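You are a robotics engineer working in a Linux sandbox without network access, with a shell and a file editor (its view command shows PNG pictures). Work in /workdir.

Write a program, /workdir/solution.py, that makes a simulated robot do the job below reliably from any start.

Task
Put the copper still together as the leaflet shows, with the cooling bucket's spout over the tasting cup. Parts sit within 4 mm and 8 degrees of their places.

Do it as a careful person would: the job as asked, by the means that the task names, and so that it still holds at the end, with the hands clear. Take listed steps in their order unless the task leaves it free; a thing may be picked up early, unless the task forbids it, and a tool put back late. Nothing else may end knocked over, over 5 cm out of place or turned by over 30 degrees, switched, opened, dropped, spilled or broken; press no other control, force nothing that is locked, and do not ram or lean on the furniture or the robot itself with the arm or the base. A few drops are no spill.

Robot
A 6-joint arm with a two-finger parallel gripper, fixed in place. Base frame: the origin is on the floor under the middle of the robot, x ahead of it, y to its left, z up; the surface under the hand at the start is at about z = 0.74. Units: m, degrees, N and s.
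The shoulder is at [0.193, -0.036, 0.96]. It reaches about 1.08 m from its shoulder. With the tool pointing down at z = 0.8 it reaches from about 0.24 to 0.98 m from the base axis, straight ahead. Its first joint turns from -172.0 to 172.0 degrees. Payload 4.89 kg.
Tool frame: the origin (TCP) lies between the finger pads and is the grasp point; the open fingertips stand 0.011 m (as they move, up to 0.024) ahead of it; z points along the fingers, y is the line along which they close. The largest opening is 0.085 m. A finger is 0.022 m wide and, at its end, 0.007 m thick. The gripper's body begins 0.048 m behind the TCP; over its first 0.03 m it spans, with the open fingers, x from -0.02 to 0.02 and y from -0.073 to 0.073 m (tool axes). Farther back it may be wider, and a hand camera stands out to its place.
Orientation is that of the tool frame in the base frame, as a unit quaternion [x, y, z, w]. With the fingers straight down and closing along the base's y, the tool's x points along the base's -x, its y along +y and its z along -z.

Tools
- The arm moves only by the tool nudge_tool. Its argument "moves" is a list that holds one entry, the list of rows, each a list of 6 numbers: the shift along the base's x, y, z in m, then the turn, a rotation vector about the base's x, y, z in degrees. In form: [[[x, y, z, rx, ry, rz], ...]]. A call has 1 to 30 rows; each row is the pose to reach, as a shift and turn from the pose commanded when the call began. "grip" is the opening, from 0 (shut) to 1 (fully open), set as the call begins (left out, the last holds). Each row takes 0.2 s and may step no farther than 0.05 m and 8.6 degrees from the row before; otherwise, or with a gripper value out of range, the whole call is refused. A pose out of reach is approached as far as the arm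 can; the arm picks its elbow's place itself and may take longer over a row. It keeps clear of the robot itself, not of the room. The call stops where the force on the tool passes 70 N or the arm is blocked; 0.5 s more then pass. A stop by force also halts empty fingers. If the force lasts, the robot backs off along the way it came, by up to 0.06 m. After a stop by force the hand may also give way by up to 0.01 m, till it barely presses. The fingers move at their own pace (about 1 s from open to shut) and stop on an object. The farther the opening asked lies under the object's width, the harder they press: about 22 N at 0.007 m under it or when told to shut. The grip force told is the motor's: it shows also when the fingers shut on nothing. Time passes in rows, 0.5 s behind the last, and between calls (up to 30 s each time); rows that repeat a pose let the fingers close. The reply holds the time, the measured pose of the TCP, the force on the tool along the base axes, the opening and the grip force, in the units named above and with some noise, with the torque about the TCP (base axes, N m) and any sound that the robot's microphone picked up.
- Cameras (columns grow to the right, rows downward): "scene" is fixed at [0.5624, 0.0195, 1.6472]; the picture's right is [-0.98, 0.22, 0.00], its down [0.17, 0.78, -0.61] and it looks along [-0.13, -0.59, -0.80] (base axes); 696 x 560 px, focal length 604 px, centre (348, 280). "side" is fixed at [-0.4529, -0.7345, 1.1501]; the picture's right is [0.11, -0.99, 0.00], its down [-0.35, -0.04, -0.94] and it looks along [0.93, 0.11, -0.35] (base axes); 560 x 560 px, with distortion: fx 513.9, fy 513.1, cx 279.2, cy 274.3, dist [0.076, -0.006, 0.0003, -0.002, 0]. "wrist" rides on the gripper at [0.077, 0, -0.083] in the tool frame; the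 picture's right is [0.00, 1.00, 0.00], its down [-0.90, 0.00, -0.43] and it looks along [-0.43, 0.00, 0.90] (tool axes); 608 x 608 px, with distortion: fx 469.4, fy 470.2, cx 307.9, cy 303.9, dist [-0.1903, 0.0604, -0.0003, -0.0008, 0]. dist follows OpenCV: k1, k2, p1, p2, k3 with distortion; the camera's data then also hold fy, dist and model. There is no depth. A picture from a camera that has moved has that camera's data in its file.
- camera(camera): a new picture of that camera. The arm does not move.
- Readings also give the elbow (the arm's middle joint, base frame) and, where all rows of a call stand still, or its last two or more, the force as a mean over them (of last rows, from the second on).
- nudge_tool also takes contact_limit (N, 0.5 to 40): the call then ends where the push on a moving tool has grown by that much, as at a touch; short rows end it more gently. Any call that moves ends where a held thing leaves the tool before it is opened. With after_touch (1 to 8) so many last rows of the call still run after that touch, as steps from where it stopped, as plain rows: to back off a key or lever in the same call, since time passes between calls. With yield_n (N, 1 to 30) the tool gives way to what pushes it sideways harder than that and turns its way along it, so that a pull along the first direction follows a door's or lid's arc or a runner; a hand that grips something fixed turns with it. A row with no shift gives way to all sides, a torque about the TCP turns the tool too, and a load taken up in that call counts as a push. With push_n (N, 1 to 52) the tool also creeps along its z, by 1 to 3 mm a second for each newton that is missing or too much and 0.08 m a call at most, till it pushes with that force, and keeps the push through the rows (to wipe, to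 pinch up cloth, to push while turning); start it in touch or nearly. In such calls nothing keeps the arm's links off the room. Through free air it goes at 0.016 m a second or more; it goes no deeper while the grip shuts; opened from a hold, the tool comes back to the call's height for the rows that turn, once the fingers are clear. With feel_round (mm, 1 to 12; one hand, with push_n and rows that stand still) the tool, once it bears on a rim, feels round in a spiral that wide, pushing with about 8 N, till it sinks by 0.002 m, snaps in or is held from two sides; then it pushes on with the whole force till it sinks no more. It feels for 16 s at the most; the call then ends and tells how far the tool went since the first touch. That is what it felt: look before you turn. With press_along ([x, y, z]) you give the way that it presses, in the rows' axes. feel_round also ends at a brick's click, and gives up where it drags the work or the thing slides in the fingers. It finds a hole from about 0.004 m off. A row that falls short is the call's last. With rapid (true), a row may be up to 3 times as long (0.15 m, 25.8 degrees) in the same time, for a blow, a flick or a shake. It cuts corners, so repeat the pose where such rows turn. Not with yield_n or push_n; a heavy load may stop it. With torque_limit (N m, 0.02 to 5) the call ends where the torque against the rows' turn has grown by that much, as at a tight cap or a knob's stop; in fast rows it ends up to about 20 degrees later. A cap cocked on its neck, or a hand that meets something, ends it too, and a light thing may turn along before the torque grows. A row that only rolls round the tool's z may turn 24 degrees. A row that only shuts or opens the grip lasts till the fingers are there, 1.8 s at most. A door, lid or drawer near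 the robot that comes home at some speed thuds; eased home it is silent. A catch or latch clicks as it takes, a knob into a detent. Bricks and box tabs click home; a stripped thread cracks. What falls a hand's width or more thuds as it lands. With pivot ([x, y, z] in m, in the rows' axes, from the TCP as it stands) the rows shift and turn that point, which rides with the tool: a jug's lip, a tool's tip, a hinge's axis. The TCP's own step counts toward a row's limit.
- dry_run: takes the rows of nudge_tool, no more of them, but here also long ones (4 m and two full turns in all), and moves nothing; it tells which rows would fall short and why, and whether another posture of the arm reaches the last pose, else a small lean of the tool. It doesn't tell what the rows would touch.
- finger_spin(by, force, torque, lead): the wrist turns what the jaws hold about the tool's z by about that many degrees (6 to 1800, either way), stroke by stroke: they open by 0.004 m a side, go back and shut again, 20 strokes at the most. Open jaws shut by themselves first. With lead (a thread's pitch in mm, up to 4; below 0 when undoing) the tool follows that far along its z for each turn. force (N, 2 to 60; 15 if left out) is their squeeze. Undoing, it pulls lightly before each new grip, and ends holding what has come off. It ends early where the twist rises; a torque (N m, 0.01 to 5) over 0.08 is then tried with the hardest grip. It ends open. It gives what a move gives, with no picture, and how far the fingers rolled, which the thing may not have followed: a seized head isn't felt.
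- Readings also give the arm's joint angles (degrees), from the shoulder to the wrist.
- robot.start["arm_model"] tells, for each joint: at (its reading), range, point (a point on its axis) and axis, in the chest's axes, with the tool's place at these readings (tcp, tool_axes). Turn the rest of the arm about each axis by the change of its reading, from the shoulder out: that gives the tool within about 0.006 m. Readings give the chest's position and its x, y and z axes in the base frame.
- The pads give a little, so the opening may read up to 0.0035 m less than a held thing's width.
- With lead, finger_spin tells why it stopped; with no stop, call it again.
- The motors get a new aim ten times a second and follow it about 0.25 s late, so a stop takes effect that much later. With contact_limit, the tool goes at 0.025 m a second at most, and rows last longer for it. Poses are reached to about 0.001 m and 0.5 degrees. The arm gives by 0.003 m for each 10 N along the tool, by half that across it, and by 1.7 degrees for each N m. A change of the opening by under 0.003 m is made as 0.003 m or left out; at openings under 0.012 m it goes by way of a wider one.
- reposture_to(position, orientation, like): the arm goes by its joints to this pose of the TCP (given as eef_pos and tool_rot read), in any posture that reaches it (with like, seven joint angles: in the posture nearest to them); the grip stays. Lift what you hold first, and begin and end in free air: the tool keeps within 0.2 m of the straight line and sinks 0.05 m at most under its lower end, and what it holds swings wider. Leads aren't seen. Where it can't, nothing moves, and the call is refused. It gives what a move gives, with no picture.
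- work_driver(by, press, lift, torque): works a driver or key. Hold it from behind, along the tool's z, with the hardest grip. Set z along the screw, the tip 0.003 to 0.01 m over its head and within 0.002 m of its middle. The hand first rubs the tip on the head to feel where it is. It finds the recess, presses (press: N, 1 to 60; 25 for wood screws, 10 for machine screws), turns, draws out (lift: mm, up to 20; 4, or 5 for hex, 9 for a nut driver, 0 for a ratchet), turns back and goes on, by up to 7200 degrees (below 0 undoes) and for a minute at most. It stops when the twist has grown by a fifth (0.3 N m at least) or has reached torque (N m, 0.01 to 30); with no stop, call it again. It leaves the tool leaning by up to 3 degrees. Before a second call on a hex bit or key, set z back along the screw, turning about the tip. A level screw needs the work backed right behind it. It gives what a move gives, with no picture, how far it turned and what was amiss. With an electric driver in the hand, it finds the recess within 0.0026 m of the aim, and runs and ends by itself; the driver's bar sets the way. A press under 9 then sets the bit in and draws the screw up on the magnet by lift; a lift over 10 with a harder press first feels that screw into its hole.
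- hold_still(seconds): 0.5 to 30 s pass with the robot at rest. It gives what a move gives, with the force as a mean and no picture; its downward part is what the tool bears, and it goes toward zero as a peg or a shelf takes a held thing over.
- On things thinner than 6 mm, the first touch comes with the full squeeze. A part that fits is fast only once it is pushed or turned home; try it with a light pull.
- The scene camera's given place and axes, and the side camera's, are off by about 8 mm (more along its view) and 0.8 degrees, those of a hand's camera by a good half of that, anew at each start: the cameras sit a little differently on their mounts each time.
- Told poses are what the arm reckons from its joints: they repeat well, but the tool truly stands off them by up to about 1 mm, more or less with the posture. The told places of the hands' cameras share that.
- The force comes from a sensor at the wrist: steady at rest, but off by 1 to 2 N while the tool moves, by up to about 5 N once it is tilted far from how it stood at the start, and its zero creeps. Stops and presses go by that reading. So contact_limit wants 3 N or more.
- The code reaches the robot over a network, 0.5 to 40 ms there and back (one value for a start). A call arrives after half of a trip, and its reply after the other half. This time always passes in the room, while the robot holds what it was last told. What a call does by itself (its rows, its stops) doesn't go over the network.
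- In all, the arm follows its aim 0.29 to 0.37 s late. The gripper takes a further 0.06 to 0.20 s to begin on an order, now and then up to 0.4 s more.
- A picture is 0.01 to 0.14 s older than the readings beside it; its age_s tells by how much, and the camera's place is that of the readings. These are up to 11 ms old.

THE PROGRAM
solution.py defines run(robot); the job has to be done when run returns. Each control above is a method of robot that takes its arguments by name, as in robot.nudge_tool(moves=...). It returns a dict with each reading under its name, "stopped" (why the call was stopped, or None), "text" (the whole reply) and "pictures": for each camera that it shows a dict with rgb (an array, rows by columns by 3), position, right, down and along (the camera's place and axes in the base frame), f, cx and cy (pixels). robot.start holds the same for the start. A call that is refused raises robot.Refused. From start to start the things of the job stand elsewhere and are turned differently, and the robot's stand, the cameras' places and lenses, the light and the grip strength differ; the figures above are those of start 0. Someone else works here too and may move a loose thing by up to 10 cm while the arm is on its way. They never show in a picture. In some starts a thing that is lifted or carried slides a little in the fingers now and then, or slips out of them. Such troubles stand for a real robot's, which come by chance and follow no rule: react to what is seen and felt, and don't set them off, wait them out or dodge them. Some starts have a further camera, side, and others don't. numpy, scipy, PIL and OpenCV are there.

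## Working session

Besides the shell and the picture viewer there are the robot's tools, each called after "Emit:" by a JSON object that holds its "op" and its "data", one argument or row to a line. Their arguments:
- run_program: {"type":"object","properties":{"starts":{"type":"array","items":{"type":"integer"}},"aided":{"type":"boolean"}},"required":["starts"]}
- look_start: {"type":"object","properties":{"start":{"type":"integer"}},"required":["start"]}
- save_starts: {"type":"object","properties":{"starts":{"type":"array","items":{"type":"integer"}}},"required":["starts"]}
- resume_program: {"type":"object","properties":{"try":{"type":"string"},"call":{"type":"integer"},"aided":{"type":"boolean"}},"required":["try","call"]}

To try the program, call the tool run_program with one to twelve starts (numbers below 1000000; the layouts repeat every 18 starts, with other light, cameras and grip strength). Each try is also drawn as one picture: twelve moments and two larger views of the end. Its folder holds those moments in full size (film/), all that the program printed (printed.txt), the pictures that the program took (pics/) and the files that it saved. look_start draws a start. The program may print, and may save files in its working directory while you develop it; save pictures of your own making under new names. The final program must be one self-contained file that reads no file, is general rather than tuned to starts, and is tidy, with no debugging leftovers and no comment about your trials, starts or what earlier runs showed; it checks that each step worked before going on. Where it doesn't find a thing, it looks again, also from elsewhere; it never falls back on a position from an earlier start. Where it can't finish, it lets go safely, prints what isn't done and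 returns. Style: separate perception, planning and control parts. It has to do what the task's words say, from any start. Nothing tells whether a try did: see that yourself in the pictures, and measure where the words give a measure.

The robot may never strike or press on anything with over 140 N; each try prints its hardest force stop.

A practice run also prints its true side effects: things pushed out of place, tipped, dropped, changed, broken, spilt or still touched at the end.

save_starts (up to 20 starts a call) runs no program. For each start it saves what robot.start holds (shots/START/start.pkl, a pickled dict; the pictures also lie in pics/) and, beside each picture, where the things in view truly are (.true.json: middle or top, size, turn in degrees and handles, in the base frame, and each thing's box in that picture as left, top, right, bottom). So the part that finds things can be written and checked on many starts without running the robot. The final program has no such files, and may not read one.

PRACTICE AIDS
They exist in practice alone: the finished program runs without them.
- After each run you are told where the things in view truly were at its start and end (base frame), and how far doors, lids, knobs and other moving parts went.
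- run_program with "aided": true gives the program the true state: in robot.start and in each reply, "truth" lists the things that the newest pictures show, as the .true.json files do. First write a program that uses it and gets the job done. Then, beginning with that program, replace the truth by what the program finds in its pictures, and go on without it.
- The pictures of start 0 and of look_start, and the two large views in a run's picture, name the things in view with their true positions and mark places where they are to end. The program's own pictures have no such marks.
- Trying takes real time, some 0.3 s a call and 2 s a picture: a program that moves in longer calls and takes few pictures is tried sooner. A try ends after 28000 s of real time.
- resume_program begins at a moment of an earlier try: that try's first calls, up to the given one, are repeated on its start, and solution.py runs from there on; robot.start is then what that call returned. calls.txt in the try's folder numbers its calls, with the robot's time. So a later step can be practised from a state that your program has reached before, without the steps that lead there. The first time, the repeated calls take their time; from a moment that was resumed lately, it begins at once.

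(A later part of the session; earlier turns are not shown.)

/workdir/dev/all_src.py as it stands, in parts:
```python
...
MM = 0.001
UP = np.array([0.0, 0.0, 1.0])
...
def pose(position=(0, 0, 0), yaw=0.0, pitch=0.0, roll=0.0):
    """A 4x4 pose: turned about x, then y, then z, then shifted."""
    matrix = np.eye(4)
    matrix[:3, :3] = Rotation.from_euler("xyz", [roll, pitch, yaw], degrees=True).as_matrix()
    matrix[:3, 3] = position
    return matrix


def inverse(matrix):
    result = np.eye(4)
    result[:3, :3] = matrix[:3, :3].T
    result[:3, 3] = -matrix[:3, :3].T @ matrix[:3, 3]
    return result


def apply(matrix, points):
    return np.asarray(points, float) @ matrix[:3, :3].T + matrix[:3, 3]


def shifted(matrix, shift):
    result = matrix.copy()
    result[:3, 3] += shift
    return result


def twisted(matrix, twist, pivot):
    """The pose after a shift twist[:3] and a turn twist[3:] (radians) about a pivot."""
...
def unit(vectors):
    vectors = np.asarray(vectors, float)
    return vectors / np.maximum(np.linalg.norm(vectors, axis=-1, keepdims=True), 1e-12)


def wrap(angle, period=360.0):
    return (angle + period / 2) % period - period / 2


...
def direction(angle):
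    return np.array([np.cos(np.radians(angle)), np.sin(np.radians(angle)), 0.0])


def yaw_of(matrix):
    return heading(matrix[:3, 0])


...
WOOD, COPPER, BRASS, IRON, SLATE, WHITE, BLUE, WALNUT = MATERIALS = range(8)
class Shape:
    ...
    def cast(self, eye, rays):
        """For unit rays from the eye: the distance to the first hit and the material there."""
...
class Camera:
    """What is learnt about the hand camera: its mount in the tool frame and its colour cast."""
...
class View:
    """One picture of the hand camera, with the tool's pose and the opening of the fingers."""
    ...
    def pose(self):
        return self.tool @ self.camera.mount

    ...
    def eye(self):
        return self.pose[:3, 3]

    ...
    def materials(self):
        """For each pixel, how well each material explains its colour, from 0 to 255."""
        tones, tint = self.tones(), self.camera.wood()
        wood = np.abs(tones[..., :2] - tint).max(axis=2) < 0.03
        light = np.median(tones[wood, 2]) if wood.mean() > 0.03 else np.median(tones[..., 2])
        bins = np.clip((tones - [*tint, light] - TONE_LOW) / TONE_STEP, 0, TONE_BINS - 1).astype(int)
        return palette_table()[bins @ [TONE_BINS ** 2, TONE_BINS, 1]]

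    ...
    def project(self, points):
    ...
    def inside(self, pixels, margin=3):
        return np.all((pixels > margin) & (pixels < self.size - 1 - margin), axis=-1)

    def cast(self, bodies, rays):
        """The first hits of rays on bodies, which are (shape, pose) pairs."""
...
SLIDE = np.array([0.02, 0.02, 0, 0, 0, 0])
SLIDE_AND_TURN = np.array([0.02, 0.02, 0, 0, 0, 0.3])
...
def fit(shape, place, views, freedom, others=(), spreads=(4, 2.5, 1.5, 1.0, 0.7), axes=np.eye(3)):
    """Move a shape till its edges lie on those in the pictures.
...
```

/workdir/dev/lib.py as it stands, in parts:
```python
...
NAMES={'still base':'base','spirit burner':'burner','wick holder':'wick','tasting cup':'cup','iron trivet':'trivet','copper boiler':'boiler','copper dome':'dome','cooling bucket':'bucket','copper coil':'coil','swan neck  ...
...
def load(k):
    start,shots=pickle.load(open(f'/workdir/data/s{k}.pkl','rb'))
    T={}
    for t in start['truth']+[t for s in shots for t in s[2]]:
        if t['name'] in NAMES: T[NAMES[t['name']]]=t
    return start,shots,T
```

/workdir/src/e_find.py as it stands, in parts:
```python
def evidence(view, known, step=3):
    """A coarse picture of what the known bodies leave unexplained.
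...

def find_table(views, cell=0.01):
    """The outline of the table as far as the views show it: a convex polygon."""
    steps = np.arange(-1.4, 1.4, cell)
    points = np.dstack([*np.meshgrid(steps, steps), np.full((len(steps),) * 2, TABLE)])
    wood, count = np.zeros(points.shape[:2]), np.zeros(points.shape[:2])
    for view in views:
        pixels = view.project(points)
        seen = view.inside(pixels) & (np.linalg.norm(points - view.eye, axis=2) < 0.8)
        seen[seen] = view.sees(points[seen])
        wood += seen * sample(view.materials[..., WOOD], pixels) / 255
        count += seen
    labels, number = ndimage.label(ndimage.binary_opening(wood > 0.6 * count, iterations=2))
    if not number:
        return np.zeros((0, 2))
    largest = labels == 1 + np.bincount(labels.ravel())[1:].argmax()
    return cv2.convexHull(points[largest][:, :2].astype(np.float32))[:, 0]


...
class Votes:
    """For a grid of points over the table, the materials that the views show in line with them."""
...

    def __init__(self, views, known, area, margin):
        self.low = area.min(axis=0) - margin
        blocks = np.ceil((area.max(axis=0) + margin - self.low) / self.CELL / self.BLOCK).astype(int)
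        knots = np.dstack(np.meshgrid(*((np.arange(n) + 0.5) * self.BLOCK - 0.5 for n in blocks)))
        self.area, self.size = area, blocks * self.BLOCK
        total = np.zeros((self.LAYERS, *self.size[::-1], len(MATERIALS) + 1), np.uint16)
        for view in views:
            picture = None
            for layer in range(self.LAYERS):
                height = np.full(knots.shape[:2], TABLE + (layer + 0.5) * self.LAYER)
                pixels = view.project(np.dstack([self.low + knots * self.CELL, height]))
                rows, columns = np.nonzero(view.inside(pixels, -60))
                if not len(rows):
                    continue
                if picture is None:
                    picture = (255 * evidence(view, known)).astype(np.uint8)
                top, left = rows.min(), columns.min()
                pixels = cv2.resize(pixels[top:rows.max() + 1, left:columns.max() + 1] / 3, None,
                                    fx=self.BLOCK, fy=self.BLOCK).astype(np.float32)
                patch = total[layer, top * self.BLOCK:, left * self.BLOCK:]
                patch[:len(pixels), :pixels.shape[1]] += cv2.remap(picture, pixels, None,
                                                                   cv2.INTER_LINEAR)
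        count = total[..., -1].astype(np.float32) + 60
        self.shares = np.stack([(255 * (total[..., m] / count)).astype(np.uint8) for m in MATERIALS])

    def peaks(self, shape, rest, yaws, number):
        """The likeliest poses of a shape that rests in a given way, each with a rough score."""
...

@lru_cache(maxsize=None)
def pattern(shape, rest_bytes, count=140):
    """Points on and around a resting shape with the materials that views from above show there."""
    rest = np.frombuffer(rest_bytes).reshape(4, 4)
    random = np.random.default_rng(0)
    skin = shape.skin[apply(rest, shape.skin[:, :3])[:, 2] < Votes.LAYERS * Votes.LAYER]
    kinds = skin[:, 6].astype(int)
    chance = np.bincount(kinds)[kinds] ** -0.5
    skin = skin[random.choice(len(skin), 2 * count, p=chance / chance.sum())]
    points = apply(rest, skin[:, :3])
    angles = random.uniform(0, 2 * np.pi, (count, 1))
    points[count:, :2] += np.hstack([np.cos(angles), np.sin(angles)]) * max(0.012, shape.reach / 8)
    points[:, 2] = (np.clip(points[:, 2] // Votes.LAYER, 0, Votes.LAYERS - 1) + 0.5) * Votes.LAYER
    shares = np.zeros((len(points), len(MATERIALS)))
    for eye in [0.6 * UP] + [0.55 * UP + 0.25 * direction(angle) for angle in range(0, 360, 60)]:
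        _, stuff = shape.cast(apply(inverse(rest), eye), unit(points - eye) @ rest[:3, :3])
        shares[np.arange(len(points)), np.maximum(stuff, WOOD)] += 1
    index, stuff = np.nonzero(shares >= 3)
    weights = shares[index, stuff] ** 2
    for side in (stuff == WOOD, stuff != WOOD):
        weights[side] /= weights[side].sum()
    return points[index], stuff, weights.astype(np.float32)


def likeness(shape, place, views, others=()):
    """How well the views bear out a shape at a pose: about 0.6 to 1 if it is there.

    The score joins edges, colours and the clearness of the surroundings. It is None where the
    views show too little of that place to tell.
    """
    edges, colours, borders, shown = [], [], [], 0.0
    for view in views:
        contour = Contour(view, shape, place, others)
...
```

```bash
cd /workdir; python - <<'E'
s=open('src/e_find.py').read()
old=s[:s.index("def find_table")]
new='''class Evidence:
    """A coarse picture of what known bodies leave unexplained in a view.

    Its channels are the materials, with wood standing for all that looks as expected, and a last
    one that tells where the hand is out of the way.
    """

    STEP = 3

    def __init__(self, view, known):
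        self.view, self.known = view, list(known)

    @cached_property
    def picture(self):
        view = self.view
        pixels = np.dstack(np.meshgrid(*(np.arange(0, size, self.STEP) for size in view.size)))
        rays, size = view.rays(pixels), (*pixels.shape[:2], 1)
        colours = view.materials[::self.STEP, ::self.STEP].astype(np.float32)
        stuff = np.maximum(view.cast(self.known, rays)[1], WOOD).reshape(size)
        expected = np.take_along_axis(colours, stuff, axis=2)
        colours *= 1 - expected / 255
        colours[..., WOOD] = expected[..., 0]
        free = ndimage.binary_erosion(np.isinf(view.cast([view.hand], rays)[0]).reshape(size[:2]))
        return (np.dstack([colours, np.full(size, 255)]) * free[..., None]).astype(np.uint8)

    def at(self, pixels):
        return cv2.remap(self.picture, (pixels / self.STEP).astype(np.float32), None,
                         cv2.INTER_LINEAR)


def spread_sample(skin, count):
    """Some points of a skin, with the rarer materials given more than their share."""
    kinds = skin[:, 6].astype(int)
    chance = np.bincount(kinds)[kinds] ** -0.5
    return skin[np.random.default_rng(0).choice(len(skin), count, p=chance / chance.sum())]


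def align(shape, place, clues, ranges, pivot=None):
    """Move a shape by up to the ranges, along and about its axes, till it covers its colours."""
    skin = spread_sample(shape.skin, 400)
    stuff, steps = skin[:, 6].astype(int), np.linspace(-1, 1, 61)
    pivot = shape.middle if pivot is None else pivot
    clues = [clue for clue in clues
             if clue.view.inside(clue.view.project(apply(place, skin[:, :3]))).mean() > 0.2]
    for scale in (1.0, 0.7, 0.25):
        for axis in np.flatnonzero(ranges):
            moves = np.array([place @ twisted(np.eye(4), twist, pivot) for twist in
                              np.outer(steps * scale * ranges[axis], np.eye(6)[axis])])
            turns = moves[:, :3, :3].transpose(0, 2, 1)
            points, normals = skin[:, :3] @ turns + moves[:, None, :3, 3], skin[:, 3:6] @ turns
            score = -0.3 * steps ** 2
            for clue in clues:
                facing = np.clip(4 * np.sum(unit(clue.view.eye - points) * normals, axis=2), 0, 1)
                found = clue.at(clue.view.project(points)) / 255
                miss = np.maximum(found[..., WOOD], 0.6 * (1 - found[:, np.arange(len(skin)), stuff]))
                score -= np.sum(facing * np.where(found[..., -1] > 0.99, miss, 0.3), axis=1) \\
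                    - 0.3 * facing.sum(axis=1)
            place = moves[ndimage.gaussian_filter1d(score, 0.7).argmax()]
    return place


'''
s=s.replace(old,new)
s=s.replace("def __init__(self, views, known, area, margin):","def __init__(self, clues, area, margin):")
s=s.replace('''        for view in views:
            picture = None
            for layer''','''        for clue in clues:
            for layer''')
s=s.replace("pixels = view.project(np.dstack([self.low","pixels = clue.view.project(np.dstack([self.low").replace("np.nonzero(view.inside(pixels, -60))","np.nonzero(clue.view.inside(pixels, -60))")
s=s.replace('''                if picture is None:
                    picture = (255 * evidence(view, known)).astype(np.uint8)
''','')
s=s.replace('''columns.max() + 1] / 3, None,
                                    fx=self.BLOCK, fy=self.BLOCK).astype(np.float32)''','''columns.max() + 1], None,
                                    fx=self.BLOCK, fy=self.BLOCK)''')
s=s.replace('''+= cv2.remap(picture, pixels, None,
                                                                   cv2.INTER_LINEAR)''','+= clue.at(pixels)')
s=s.replace('''    random = np.random.default_rng(0)
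    skin = shape.skin[apply(rest, shape.skin[:, :3])[:, 2] < Votes.LAYERS * Votes.LAYER]
    kinds = skin[:, 6].astype(int)
    chance = np.bincount(kinds)[kinds] ** -0.5
    skin = skin[random.choice(len(skin), 2 * count, p=chance / chance.sum())]
    points = apply(rest, skin[:, :3])
    angles = random.uniform(0, 2 * np.pi, (count, 1))
''','''    low = apply(rest, shape.skin[:, :3])[:, 2] < Votes.LAYERS * Votes.LAYER
    points = apply(rest, spread_sample(shape.skin[low], 2 * count)[:, :3])
    angles = 2.4 * np.arange(count)[:, None]
''')
open('src/e_find.py','w').write(s)
E
cat > dev/t2.py <<'E'
exec(open('/workdir/dev/lib.py').read())
SH={n:globals()[n+'_shape']() for n in NAMES.values()}
def centred(shape,rest=np.eye(4)):
    c=apply(rest,shape.middle);return shifted(rest,(-c[0],-c[1],0)) if shape.reach>0.085 else rest
for k in map(int,sys.argv[1:]):
    start,shots,T=load(k);cam=Camera();V=[View(s[1],cam,0.085) for s in shots if s[0]=='survey']
    mt,Q=pickle.load(open(f'/workdir/data/fit{k}.pkl','rb'))
    tab=find_table(V);C=[Evidence(v,[]) for v in V]
    W=Votes(C,tab,0.15);print(k)
    def show(n,W,yaws,rest=np.eye(4),known=[],spreads=(4,2,1)):
        t=time.time();P=W.peaks(SH[n],centred(SH[n],rest),yaws,3);o=[];S=SH[n]
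        for s,p in P:
            r=0.3*S.reach+0.004;turn={'bucket':np.pi,'trivet':np.pi/3,'coil':np.pi/4}.get(n,0.25 if len(yaws)>1 else 0)
            p=align(S,p,C,np.array([r,r,0,0,0,turn]),None if S.reach>0.085 else np.zeros(3))
            d0=np.linalg.norm((p-Q[n])[:2,3])/MM if n in Q else 0
            vs=[v for v in V if v.inside(v.project(apply(p,S.middle)),-400*S.reach)]
            if spreads: p=fit(S,p,vs,SLIDE_AND_TURN if turn else SLIDE,known,spreads)
            L=likeness(S,p,vs,known) or (0,0,0)
            o.append(f"{s:.2f} L{L[0]:.2f},{L[1]:.2f},{L[2]:.2f}"+(f" d{d0:.0f}>{np.linalg.norm((p-Q[n])[:2,3])/MM:.0f} y{wrap(yaw_of(p)-yaw_of(Q[n]),{'trivet':120,'coil':90}.get(n,360))*(turn>0):.0f}" if n in Q else ''))
        print('  ',n[:6].ljust(6),f'{time.time()-t:.1f}s',' | '.join(o))
    show('base',W,np.arange(0,360,10),spreads=())
    cam.mount=mt;C=[Evidence(v,[]) for v in V]
    for n in('stand','leaflet'): show(n,W,np.arange(0,360,10))
    known=[(SH[n],Q[n]) for n in('base','stand','leaflet') if n in Q];C=[Evidence(v,known) for v in V]
    W=Votes(C,tab,0.1)
    for n,y in(('boiler',[0]),('bucket',[0]),('pipe',range(0,360,10)),('trivet',range(0,120,15)),('coil',[0]),('dome',[0]),('burner',[0]),('cup',[0]),('thermometer',[0]),('wick',[0])): show(n,W,y,pose((0,0,0.012)) if n=='pipe' else np.eye(4),known)
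E
python dev/t2.py 20 27 > /tmp/o1 & python dev/t2.py 30 23 >/tmp/o2; wait; cat /tmp/o1 /tmp/o2
```

```text
20
   base   1.5s 0.52 L0.44,0.84,0.97 d3>3 y-2 | 0.46 L0.44,0.83,0.96 d2>2 y-2 | 0.31 L0.19,0.62,0.73 d41>41 y29
   stand  3.0s 0.51 L0.47,0.88,0.99 d226>235 y180 | 0.47 L0.51,0.85,0.96 d15>8 y2 | 0.33 L0.25,0.26,0.89 d156>160 y2
   leafle 1.4s 0.47 L0.23,0.90,0.67 d55>47 y13 | 0.47 L0.29,0.91,0.45 d277>273 y-83 | 0.46 L0.36,0.88,0.78 d35>22 y6
   boiler 1.1s 0.60 L0.68,0.96,0.94 d0>0 y-0 | 0.41 L0.21,0.46,0.99 d473>470 y-0 | 0.21 L0.23,0.57,0.66 d654>655 y-0
   bucket 1.3s 0.59 L0.65,0.98,1.00 d2>0 y-0 | 0.47 L0.33,0.94,0.20 d466>466 y83 | 0.47 L0.33,0.94,0.19 d460>465 y96
   pipe   1.5s 0.46 L0.70,0.92,1.00 d1>0 y0 | 0.30 L0.42,0.59,0.95 d149>144 y178 | 0.27 L0.12,0.63,0.32 d556>559 y152
   trivet 1.5s 0.43 L0.67,0.77,1.00 d0>0 y0 | 0.30 L0.67,0.77,1.00 d0>0 y0 | 0.20 L0.19,0.16,0.96 d49>50 y-60
   coil   1.5s 0.47 L0.68,0.89,0.95 d0>0 y-0 | 0.24 L0.19,0.23,0.84 d700>698 y-7 | 0.22 L0.16,0.17,0.84 d713>710 y-43
   dome   1.2s 0.47 L0.69,0.93,0.98 d1>0 y0 | 0.30 L0.39,0.45,0.69 d773>773 y0 | 0.29 L0.21,0.87,0.25 d542>543 y0
   burner 1.2s 0.57 L0.71,0.97,0.99 d0>0 y-0 | 0.34 L0.23,0.26,1.00 d814>814 y-0 | 0.20 L0.29,0.39,0.70 d743>744 y-0
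   cup    1.1s 0.45 L0.32,0.50,1.00 d123>122 y-0 | 0.39 L0.68,0.73,0.85 d0>0 y-0 | 0.11 L0.20,0.08,0.86 d311>310 y-0
   thermo 0.8s 0.66 L0.69,0.89,1.00 d3>0 y-0 | 0.39 L0.45,0.76,0.66 d124>122 y-0 | 0.16 L0.31,0.10,0.81 d421>421 y-0
   wick   0.9s 0.52 L0.68,0.91,0.97 d0>0 y-0 | 0.24 L0.33,0.84,0.00 d819>818 y-0 | 0.23 L0.25,0.84,0.35 d811>811 y-0
27
   base   0.8s 0.45 L0.51,0.88,0.99 d8>8 y-1 | 0.42 L0.21,0.70,0.72 d42>42 y-23 | 0.29 L0.19,0.66,0.67 d44>44 y37
   stand  2.8s 0.50 L0.39,0.86,0.99 d234>235 y180 | 0.47 L0.57,0.86,1.00 d1>0 y0 | 0.30 L0.19,0.52,0.83 d129>127 y-10
   leafle 1.7s 0.52 L0.17,0.79,0.42 d261>260 y-69 | 0.51 L0.18,0.80,0.44 d264>264 y-74 | 0.48 L0.49,0.89,0.94 d5>8 y0
   boiler 1.1s 0.46 L0.59,0.96,0.96 d1>0 y-0 | 0.42 L0.13,0.44,0.88 d526>526 y-0 | 0.27 L0.22,0.52,0.64 d292>295 y-0
   bucket 1.5s 0.58 L0.56,0.98,0.99 d1>0 y-0 | 0.49 L0.25,0.92,0.17 d491>491 y96 | 0.48 L0.24,0.52,1.00 d500>499 y-53
   pipe   1.7s 0.42 L0.62,0.91,1.00 d1>0 y0 | 0.26 L0.13,0.62,0.31 d292>291 y133 | 0.26 L0.41,0.70,0.90 d143>142 y179
   trivet 1.4s 0.39 L0.62,0.71,1.00 d0>0 y-0 | 0.28 L0.62,0.71,1.00 d0>0 y-0 | 0.19 L0.21,0.25,0.95 d49>50 y60
   coil   1.2s 0.42 L0.62,0.92,1.00 d1>0 y-0 | 0.20 L0.21,0.16,0.84 d278>281 y27 | 0.20 L0.15,0.16,0.93 d824>820 y32
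   dome   1.0s 0.49 L0.60,0.95,0.98 d0>0 y-0 | 0.29 L0.20,0.86,0.21 d499>500 y-0 | 0.29 L0.21,0.86,0.21 d499>499 y-0
   burner 0.8s 0.57 L0.67,0.98,0.98 d0>0 y-0 | 0.26 L0.16,0.24,0.95 d802>803 y-0 | 0.23 L0.33,0.50,0.56 d850>849 y-0
   cup    1.1s 0.45 L0.26,0.50,1.00 d227>224 y-0 | 0.39 L0.61,0.72,0.83 d0>0 y-0 | 0.12 L0.16,0.10,0.93 d316>312 y-0
   thermo 0.9s 0.65 L0.66,0.87,0.97 d2>0 y-0 | 0.37 L0.40,0.72,0.62 d220>223 y-0 | 0.16 L0.24,0.17,0.87 d211>210 y-0
   wick   0.6s 0.32 L0.40,0.59,0.72 d6>1 y-0 | 0.27 L0.31,0.90,0.13 d800>801 y-0 | 0.17 L0.22,0.28,0.80 d310>314 y-0
30
   base   1.2s 0.58 L0.64,0.88,1.00 d2>2 y-0 | 0.31 L0.12,0.55,0.74 d45>45 y157 | 0.30 L0.15,0.65,0.72 d34>34 y25
   stand  2.9s 0.52 L0.42,0.85,0.99 d226>235 y180 | 0.48 L0.61,0.86,0.99 d15>0 y0 | 0.34 L0.26,0.52,0.92 d101>97 y-2
   leafle 1.3s 0.53 L0.33,0.84,0.63 d43>30 y8 | 0.53 L0.42,0.87,0.88 d18>13 y3 | 0.46 L0.22,0.91,0.43 d272>270 y-79
   boiler 1.4s 0.49 L0.62,0.97,0.98 d1>0 y0 | 0.45 L0.17,0.51,0.97 d586>581 y0 | 0.22 L0.17,0.22,1.00 d294>297 y0
   bucket 1.5s 0.51 L0.56,0.97,1.00 d2>0 y0 | 0.43 L0.21,0.92,0.26 d580>580 y130 | 0.43 L0.22,0.92,0.27 d581>583 y134
   pipe   1.7s 0.39 L0.67,0.93,0.98 d1>0 y0 | 0.30 L0.19,0.81,0.29 d334>335 y-132 | 0.27 L0.16,0.66,0.36 d336>338 y-140
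   trivet 1.8s 0.39 L0.65,0.75,1.00 d0>0 y-0 | 0.30 L0.65,0.75,1.00 d1>0 y-0 | 0.19 L0.21,0.17,0.96 d50>50 y60
   coil   1.5s 0.46 L0.63,0.91,0.99 d1>0 y0 | 0.21 L0.12,0.18,0.91 d773>772 y-42 | 0.21 L0.13,0.18,0.91 d770>771 y1
   dome   1.3s 0.43 L0.62,0.93,0.98 d0>0 y-0 | 0.31 L0.37,0.60,0.53 d957>959 y-0 | 0.29 L0.22,0.84,0.40 d871>871 y-0
   burner 1.0s 0.60 L0.67,0.98,0.96 d0>0 y0 | 0.32 L0.17,0.24,1.00 d369>373 y0 | 0.21 L0.28,0.37,0.63 d811>806 y0
   cup    1.1s 0.43 L0.62,0.77,0.86 d0>0 y0 | 0.29 L0.29,0.46,0.98 d320>314 y0 | 0.10 L0.50,0.13,0.84 d133>131 y0
   thermo 0.8s 0.44 L0.57,0.74,0.95 d3>0 y0 | 0.38 L0.43,0.78,0.60 d314>315 y0 | 0.13 L0.24,0.14,0.90 d494>493 y0
   wick   0.8s 0.45 L0.64,0.89,1.00 d0>0 y0 | 0.24 L0.30,0.88,0.07 d374>373 y0 | 0.24 L0.23,0.89,0.09 d365>370 y0
23
   base   1.0s 0.50 L0.34,0.83,0.98 d5>5 y0 | 0.29 L0.12,0.55,0.69 d32>32 y-162 | 0.29 L0.12,0.60,0.91 d17>17 y180
   stand  2.9s 0.49 L0.61,0.90,0.99 d1>0 y-0 | 0.44 L0.43,0.89,0.99 d232>235 y180 | 0.33 L0.25,0.67,0.90 d355>355 y180
   leafle 1.8s 0.50 L0.18,0.88,0.47 d78>78 y18 | 0.49 L0.64,0.88,0.98 d1>0 y0 | 0.43 L0.16,0.83,0.31 d97>104 y-23
   boiler 1.2s 0.58 L0.63,0.96,0.97 d0>0 y0 | 0.42 L0.17,0.46,0.99 d566>561 y0 | 0.26 L0.19,0.66,0.55 d374>372 y0
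   bucket 1.5s 0.52 L0.58,0.98,1.00 d2>0 y-0 | 0.49 L0.27,0.95,0.17 d555>555 y-166 | 0.48 L0.26,0.52,1.00 d716>716 y25
   pipe   1.6s 0.48 L0.65,0.92,1.00 d1>0 y0 | 0.28 L0.37,0.59,0.88 d157>152 y178 | 0.28 L0.21,0.77,0.37 d303>305 y173
   trivet 1.3s 0.41 L0.65,0.74,1.00 d1>0 y-0 | 0.19 L0.21,0.20,0.95 d50>50 y60 | 0.19 L0.19,0.15,0.95 d46>47 y55
   coil   1.1s 0.46 L0.63,0.94,0.98 d0>0 y0 | 0.29 L0.15,0.36,0.78 d526>524 y12 | 0.20 L0.15,0.12,0.93 d283>282 y10
   dome   0.9s 0.48 L0.63,0.94,0.95 d0>0 y-0 | 0.30 L0.21,0.84,0.28 d717>715 y-0 | 0.28 L0.37,0.56,0.50 d852>853 y-0
   burner 0.9s 0.66 L0.68,1.00,0.94 d0>0 y0 | 0.31 L0.21,0.25,1.00 d295>299 y0 | 0.26 L0.29,0.56,0.63 d557>557 y0
   cup    0.9s 0.41 L0.29,0.49,1.00 d323>317 y-0 | 0.39 L0.62,0.78,0.86 d0>0 y-0 | 0.11 L0.20,0.09,0.96 d100>110 y-0
   thermo 0.7s 0.65 L0.65,0.85,0.99 d4>0 y0 | 0.35 L0.47,0.73,0.53 d320>318 y0 | 0.15 L0.12,0.13,0.94 d412>417 y0
   wick   0.7s 0.46 L0.63,0.91,0.99 d0>0 y0 | 0.26 L0.22,0.92,0.10 d303>304 y0 | 0.25 L0.24,0.91,0.08 d303>304 y0
```

```bash
cd /workdir; python - <<'E'
s=open('src/e_find.py').read()
old=s[s.index("@lru_cache(maxsize=None)\ndef pattern"):s.index("def likeness")]
new='''@lru_cache(maxsize=None)
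def pattern(shape, rest_bytes, count=150):
    """Points on and around a resting shape with the materials that views from above show there."""
    rest = np.frombuffer(rest_bytes).reshape(4, 4)
    low = apply(rest, shape.skin[:, :3])[:, 2] < Votes.LAYERS * Votes.LAYER
    points = apply(rest, spread_sample(shape.skin[low], 12 * count)[:, :3])
    angles = 2.4 * np.arange(11 * count)[:, None]
    points[count:, :2] += np.hstack([np.cos(angles), np.sin(angles)]) * max(0.012, shape.reach / 14)
    points[:, 2] = (np.clip(points[:, 2] // Votes.LAYER, 0, Votes.LAYERS - 1) + 0.5) * Votes.LAYER
    shares = np.zeros((len(points), len(MATERIALS)))
    for eye in [0.6 * UP] + [0.55 * UP + 0.25 * direction(angle) for angle in range(0, 360, 60)]:
        _, stuff = shape.cast(apply(inverse(rest), eye), unit(points - eye) @ rest[:3, :3])
        shares[np.arange(len(points)), np.maximum(stuff, WOOD)] += 1
    index, stuff = np.nonzero(shares >= 3)
    weights = shares[index, stuff] ** 2
    for side in (stuff == WOOD, stuff != WOOD):
        weights[np.flatnonzero(side)[count:]] = 0
        weights[side] /= weights[side].sum()
    used = weights > 0
    return points[index[used]], stuff[used], weights[used].astype(np.float32)


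'''
s=s.replace(old,new)
open('src/e_find.py','w').write(s)
s=open('dev/t2.py').read()
s=s.replace("r=0.3*S.reach+0.004","r=0.012").replace("0.25 if len","0.12 if len").replace("    for n in('stand','leaflet'): show(n,W,np.arange(0,360,10))","    W=Votes(C,tab,0.15)\n    for n in('stand','leaflet'): show(n,W,np.arange(0,360,6),spreads=(8,5,3,2,1))\n    continue")
open('dev/t3.py','w').write(s)
E
python dev/t3.py 18 19 20 21 22 23 24 25 26 > /tmp/o1 & python dev/t3.py 27 28 29 30 31 32 33 34 35 >/tmp/o2; wait; cat /tmp/o1 /tmp/o2 | grep -v '^[0-9]' | sort -s -k1,1
```

```text
   base   1.5s 0.35 L0.54,0.83,0.99 d5>5 y0 | 0.31 L0.17,0.57,0.79 d39>39 y24 | 0.30 L0.11,0.47,0.78 d78>78 y72
   base   1.2s 0.41 L0.67,0.87,0.99 d4>4 y-0 | 0.34 L0.21,0.54,0.78 d48>48 y33 | 0.34 L0.22,0.41,0.74 d126>126 y100
   base   1.2s 0.42 L0.44,0.82,0.97 d3>3 y-1 | 0.32 L0.16,0.49,0.76 d68>68 y53 | 0.31 L0.19,0.63,0.75 d37>37 y28
   base   1.4s 0.36 L0.58,0.87,0.98 d5>5 y0 | 0.32 L0.20,0.70,0.73 d40>40 y24 | 0.25 L0.17,0.52,0.67 d67>67 y-53
   base   0.9s 0.40 L0.62,0.90,0.99 d4>4 y-0 | 0.33 L0.18,0.63,0.74 d39>39 y24 | 0.30 L0.18,0.36,0.80 d97>97 y71
   base   1.1s 0.35 L0.34,0.83,0.97 d5>5 y0 | 0.32 L0.15,0.48,0.69 d122>122 y110 | 0.31 L0.16,0.54,0.68 d80>80 y66
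   base   1.2s 0.45 L0.59,0.87,1.00 d6>6 y-0 | 0.33 L0.20,0.58,0.79 d38>38 y27 | 0.27 L0.12,0.44,0.77 d60>60 y44
   base   1.3s 0.42 L0.61,0.90,1.00 d3>3 y0 | 0.29 L0.15,0.48,0.70 d67>67 y48 | 0.27 L0.16,0.58,0.71 d45>45 y31
   base   0.9s 0.46 L0.63,0.87,1.00 d5>5 y-0 | 0.35 L0.18,0.57,0.68 d52>52 y32 | 0.33 L0.11,0.64,0.69 d56>56 y42
   base   0.9s 0.38 L0.51,0.88,0.99 d8>8 y-0 | 0.29 L0.22,0.50,0.66 d142>142 y124 | 0.28 L0.22,0.60,0.65 d64>64 y51
   base   1.3s 0.45 L0.60,0.92,1.00 d3>3 y-0 | 0.34 L0.21,0.64,0.77 d37>37 y28 | 0.31 L0.19,0.31,0.79 d145>145 y129
   base   0.9s 0.38 L0.59,0.90,0.98 d4>4 y-0 | 0.31 L0.18,0.62,0.77 d42>42 y29 | 0.31 L0.16,0.49,0.70 d53>53 y-44
   base   1.3s 0.44 L0.65,0.88,1.00 d2>2 y-0 | 0.33 L0.15,0.59,0.75 d45>45 y34 | 0.32 L0.09,0.43,0.78 d73>73 y51
   base   1.0s 0.44 L0.60,0.89,1.00 d4>4 y-0 | 0.31 L0.13,0.43,0.71 d126>126 y114 | 0.30 L0.22,0.44,0.68 d137>137 y121
   base   1.2s 0.35 L0.55,0.86,0.99 d8>8 y-0 | 0.30 L0.18,0.50,0.72 d152>152 y134 | 0.29 L0.11,0.37,0.74 d130>130 y108
   base   1.0s 0.34 L0.55,0.89,0.99 d3>3 y-1 | 0.31 L0.15,0.32,0.76 d116>116 y103 | 0.31 L0.21,0.31,0.76 d141>141 y124
   base   1.4s 0.41 L0.57,0.88,1.00 d2>2 y-0 | 0.33 L0.21,0.66,0.78 d39>39 y28 | 0.31 L0.13,0.43,0.80 d70>70 y54
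   base   0.9s 0.39 L0.68,0.87,0.98 d2>2 y-0 | 0.29 L0.15,0.62,0.64 d55>55 y36 | 0.28 L0.20,0.48,0.64 d118>118 y92
   leafle 2.5s 0.49 L0.62,0.86,0.96 d7>0 y0 | 0.44 L0.18,0.76,0.57 d272>273 y-53 | 0.43 L0.30,0.81,0.81 d76>64 y-0
   leafle 1.8s 0.39 L0.18,0.85,0.59 d268>277 y-78 | 0.35 L0.50,0.88,0.96 d23>11 y1 | 0.35 L0.31,0.28,0.75 d251>254 y81
   leafle 1.9s 0.50 L0.63,0.88,1.00 d7>0 y-0 | 0.38 L0.20,0.72,0.70 d247>249 y-65 | 0.33 L0.13,0.41,0.87 d166>168 y-44
   leafle 2.2s 0.46 L0.65,0.82,0.95 d2>0 y-0 | 0.33 L0.18,0.82,0.60 d279>285 y-68 | 0.33 L0.30,0.63,0.85 d196>189 y-6
   leafle 2.1s 0.45 L0.64,0.89,0.95 d2>0 y-0 | 0.43 L0.33,0.61,0.90 d69>102 y1 | 0.40 L0.28,0.72,0.54 d310>309 y64
   leafle 2.2s 0.55 L0.64,0.88,0.98 d2>0 y0 | 0.47 L0.26,0.77,0.88 d61>41 y0 | 0.37 L0.21,0.75,0.76 d291>300 y-72
   leafle 2.2s 0.51 L0.54,0.89,0.87 d7>11 y0 | 0.45 L0.27,0.65,0.91 d74>62 y1 | 0.43 L0.26,0.89,0.53 d276>290 y-78
   leafle 2.6s 0.57 L0.62,0.81,0.99 d3>0 y0 | 0.45 L0.14,0.81,0.55 d268>273 y-48 | 0.37 L0.13,0.72,0.57 d189>192 y-20
   leafle 1.6s 0.43 L0.67,0.93,0.99 d2>0 y-0 | 0.41 L0.31,0.65,0.94 d95>108 y-0 | 0.32 L0.21,0.69,0.81 d268>269 y-92
   leafle 2.2s 0.53 L0.56,0.89,0.95 d4>1 y-0 | 0.45 L0.17,0.53,0.70 d241>241 y-77 | 0.30 L0.16,0.48,0.61 d225>228 y93
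   leafle 2.3s 0.54 L0.60,0.88,0.98 d3>0 y-0 | 0.49 L0.31,0.84,0.87 d77>63 y-0 | 0.41 L0.29,0.93,0.53 d278>292 y-86
   leafle 2.2s 0.48 L0.68,0.90,0.96 d1>0 y-0 | 0.39 L0.33,0.57,0.81 d245>245 y-95 | 0.39 L0.23,0.75,0.67 d271>272 y-100
   leafle 2.1s 0.49 L0.60,0.88,0.96 d6>0 y-0 | 0.46 L0.31,0.79,0.85 d75>62 y-0 | 0.40 L0.16,0.81,0.64 d276>290 y-70
   leafle 2.2s 0.49 L0.58,0.80,0.91 d2>3 y1 | 0.47 L0.38,0.74,0.89 d72>64 y-0 | 0.40 L0.19,0.80,0.57 d270>257 y-44
   leafle 2.3s 0.47 L0.57,0.84,0.97 d6>1 y0 | 0.43 L0.18,0.76,0.78 d278>290 y-76 | 0.41 L0.16,0.29,0.83 d243>248 y76
   leafle 2.4s 0.42 L0.59,0.86,0.98 d1>3 y1 | 0.39 L0.27,0.76,0.88 d74>63 y1 | 0.36 L0.19,0.80,0.54 d272>272 y-38
   leafle 2.0s 0.49 L0.54,0.83,0.98 d4>9 y0 | 0.34 L0.18,0.40,0.81 d230>237 y63 | 0.34 L0.19,0.70,0.66 d284>281 y-67
   leafle 2.3s 0.47 L0.53,0.84,0.90 d6>11 y1 | 0.43 L0.42,0.77,0.90 d67>63 y-0 | 0.35 L0.24,0.72,0.71 d297>297 y-67
   stand  3.0s 0.41 L0.40,0.85,0.98 d235>235 y180 | 0.40 L0.59,0.86,0.99 d4>0 y-0 | 0.34 L0.33,0.65,0.92 d341>338 y-180
   stand  2.8s 0.47 L0.46,0.90,0.98 d234>235 y180 | 0.46 L0.65,0.91,0.98 d15>0 y0 | 0.29 L0.28,0.78,0.87 d355>356 y176
   stand  3.1s 0.55 L0.47,0.88,0.99 d233>235 y180 | 0.49 L0.66,0.90,0.99 d2>0 y-0 | 0.33 L0.39,0.67,0.93 d340>333 y-180
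   stand  3.2s 0.53 L0.47,0.87,0.99 d227>235 y180 | 0.48 L0.67,0.91,1.00 d15>0 y0 | 0.33 L0.34,0.73,0.95 d342>336 y179
   stand  2.9s 0.49 L0.40,0.88,0.99 d232>235 y180 | 0.46 L0.62,0.87,0.99 d16>0 y0 | 0.32 L0.40,0.44,0.91 d367>380 y-178
   stand  3.4s 0.54 L0.61,0.90,0.99 d13>0 y-0 | 0.48 L0.43,0.89,0.99 d231>235 y180 | 0.33 L0.25,0.66,0.90 d351>352 y-180
   stand  3.1s 0.52 L0.43,0.86,0.99 d227>235 y-180 | 0.51 L0.66,0.88,1.00 d16>0 y0 | 0.29 L0.15,0.43,0.89 d190>186 y23
   stand  3.3s 0.53 L0.59,0.90,1.00 d1>0 y0 | 0.49 L0.42,0.87,0.99 d233>235 y180 | 0.33 L0.27,0.51,0.92 d370>379 y-174
   stand  2.4s 0.49 L0.42,0.81,0.99 d233>235 y180 | 0.44 L0.62,0.82,1.00 d14>0 y0 | 0.29 L0.27,0.54,0.92 d142>145 y-1
   stand  2.5s 0.48 L0.57,0.86,1.00 d15>0 y0 | 0.47 L0.39,0.86,0.99 d234>235 y180 | 0.32 L0.20,0.53,0.77 d341>330 y-163
   stand  3.8s 0.49 L0.42,0.87,0.98 d234>235 y180 | 0.48 L0.60,0.87,1.00 d2>0 y0 | 0.34 L0.20,0.68,0.82 d340>335 y-170
   stand  2.7s 0.52 L0.43,0.89,0.99 d232>235 y180 | 0.49 L0.66,0.89,1.00 d14>0 y-0 | 0.32 L0.28,0.51,0.95 d105>90 y2
   stand  3.0s 0.54 L0.42,0.85,0.99 d232>235 y180 | 0.51 L0.61,0.86,0.99 d14>0 y0 | 0.29 L0.33,0.63,0.93 d347>333 y-180
   stand  3.0s 0.55 L0.45,0.88,1.00 d231>235 y180 | 0.53 L0.65,0.90,1.00 d0>0 y-0 | 0.30 L0.23,0.45,0.79 d91>89 y-15
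   stand  3.4s 0.50 L0.60,0.78,0.99 d14>0 y0 | 0.50 L0.44,0.77,0.99 d233>235 y180 | 0.32 L0.27,0.67,0.90 d357>356 y179
   stand  2.7s 0.51 L0.44,0.91,0.98 d233>235 y180 | 0.51 L0.66,0.92,1.00 d15>0 y0 | 0.30 L0.31,0.53,0.90 d344>337 y177
   stand  3.2s 0.47 L0.61,0.83,1.00 d15>0 y0 | 0.46 L0.44,0.83,0.99 d231>235 y180 | 0.32 L0.26,0.67,0.94 d350>355 y-177
   stand  3.9s 0.52 L0.64,0.94,1.00 d4>0 y0 | 0.50 L0.45,0.94,0.98 d232>235 y180 | 0.34 L0.21,0.48,0.90 d148>146 y-4
```

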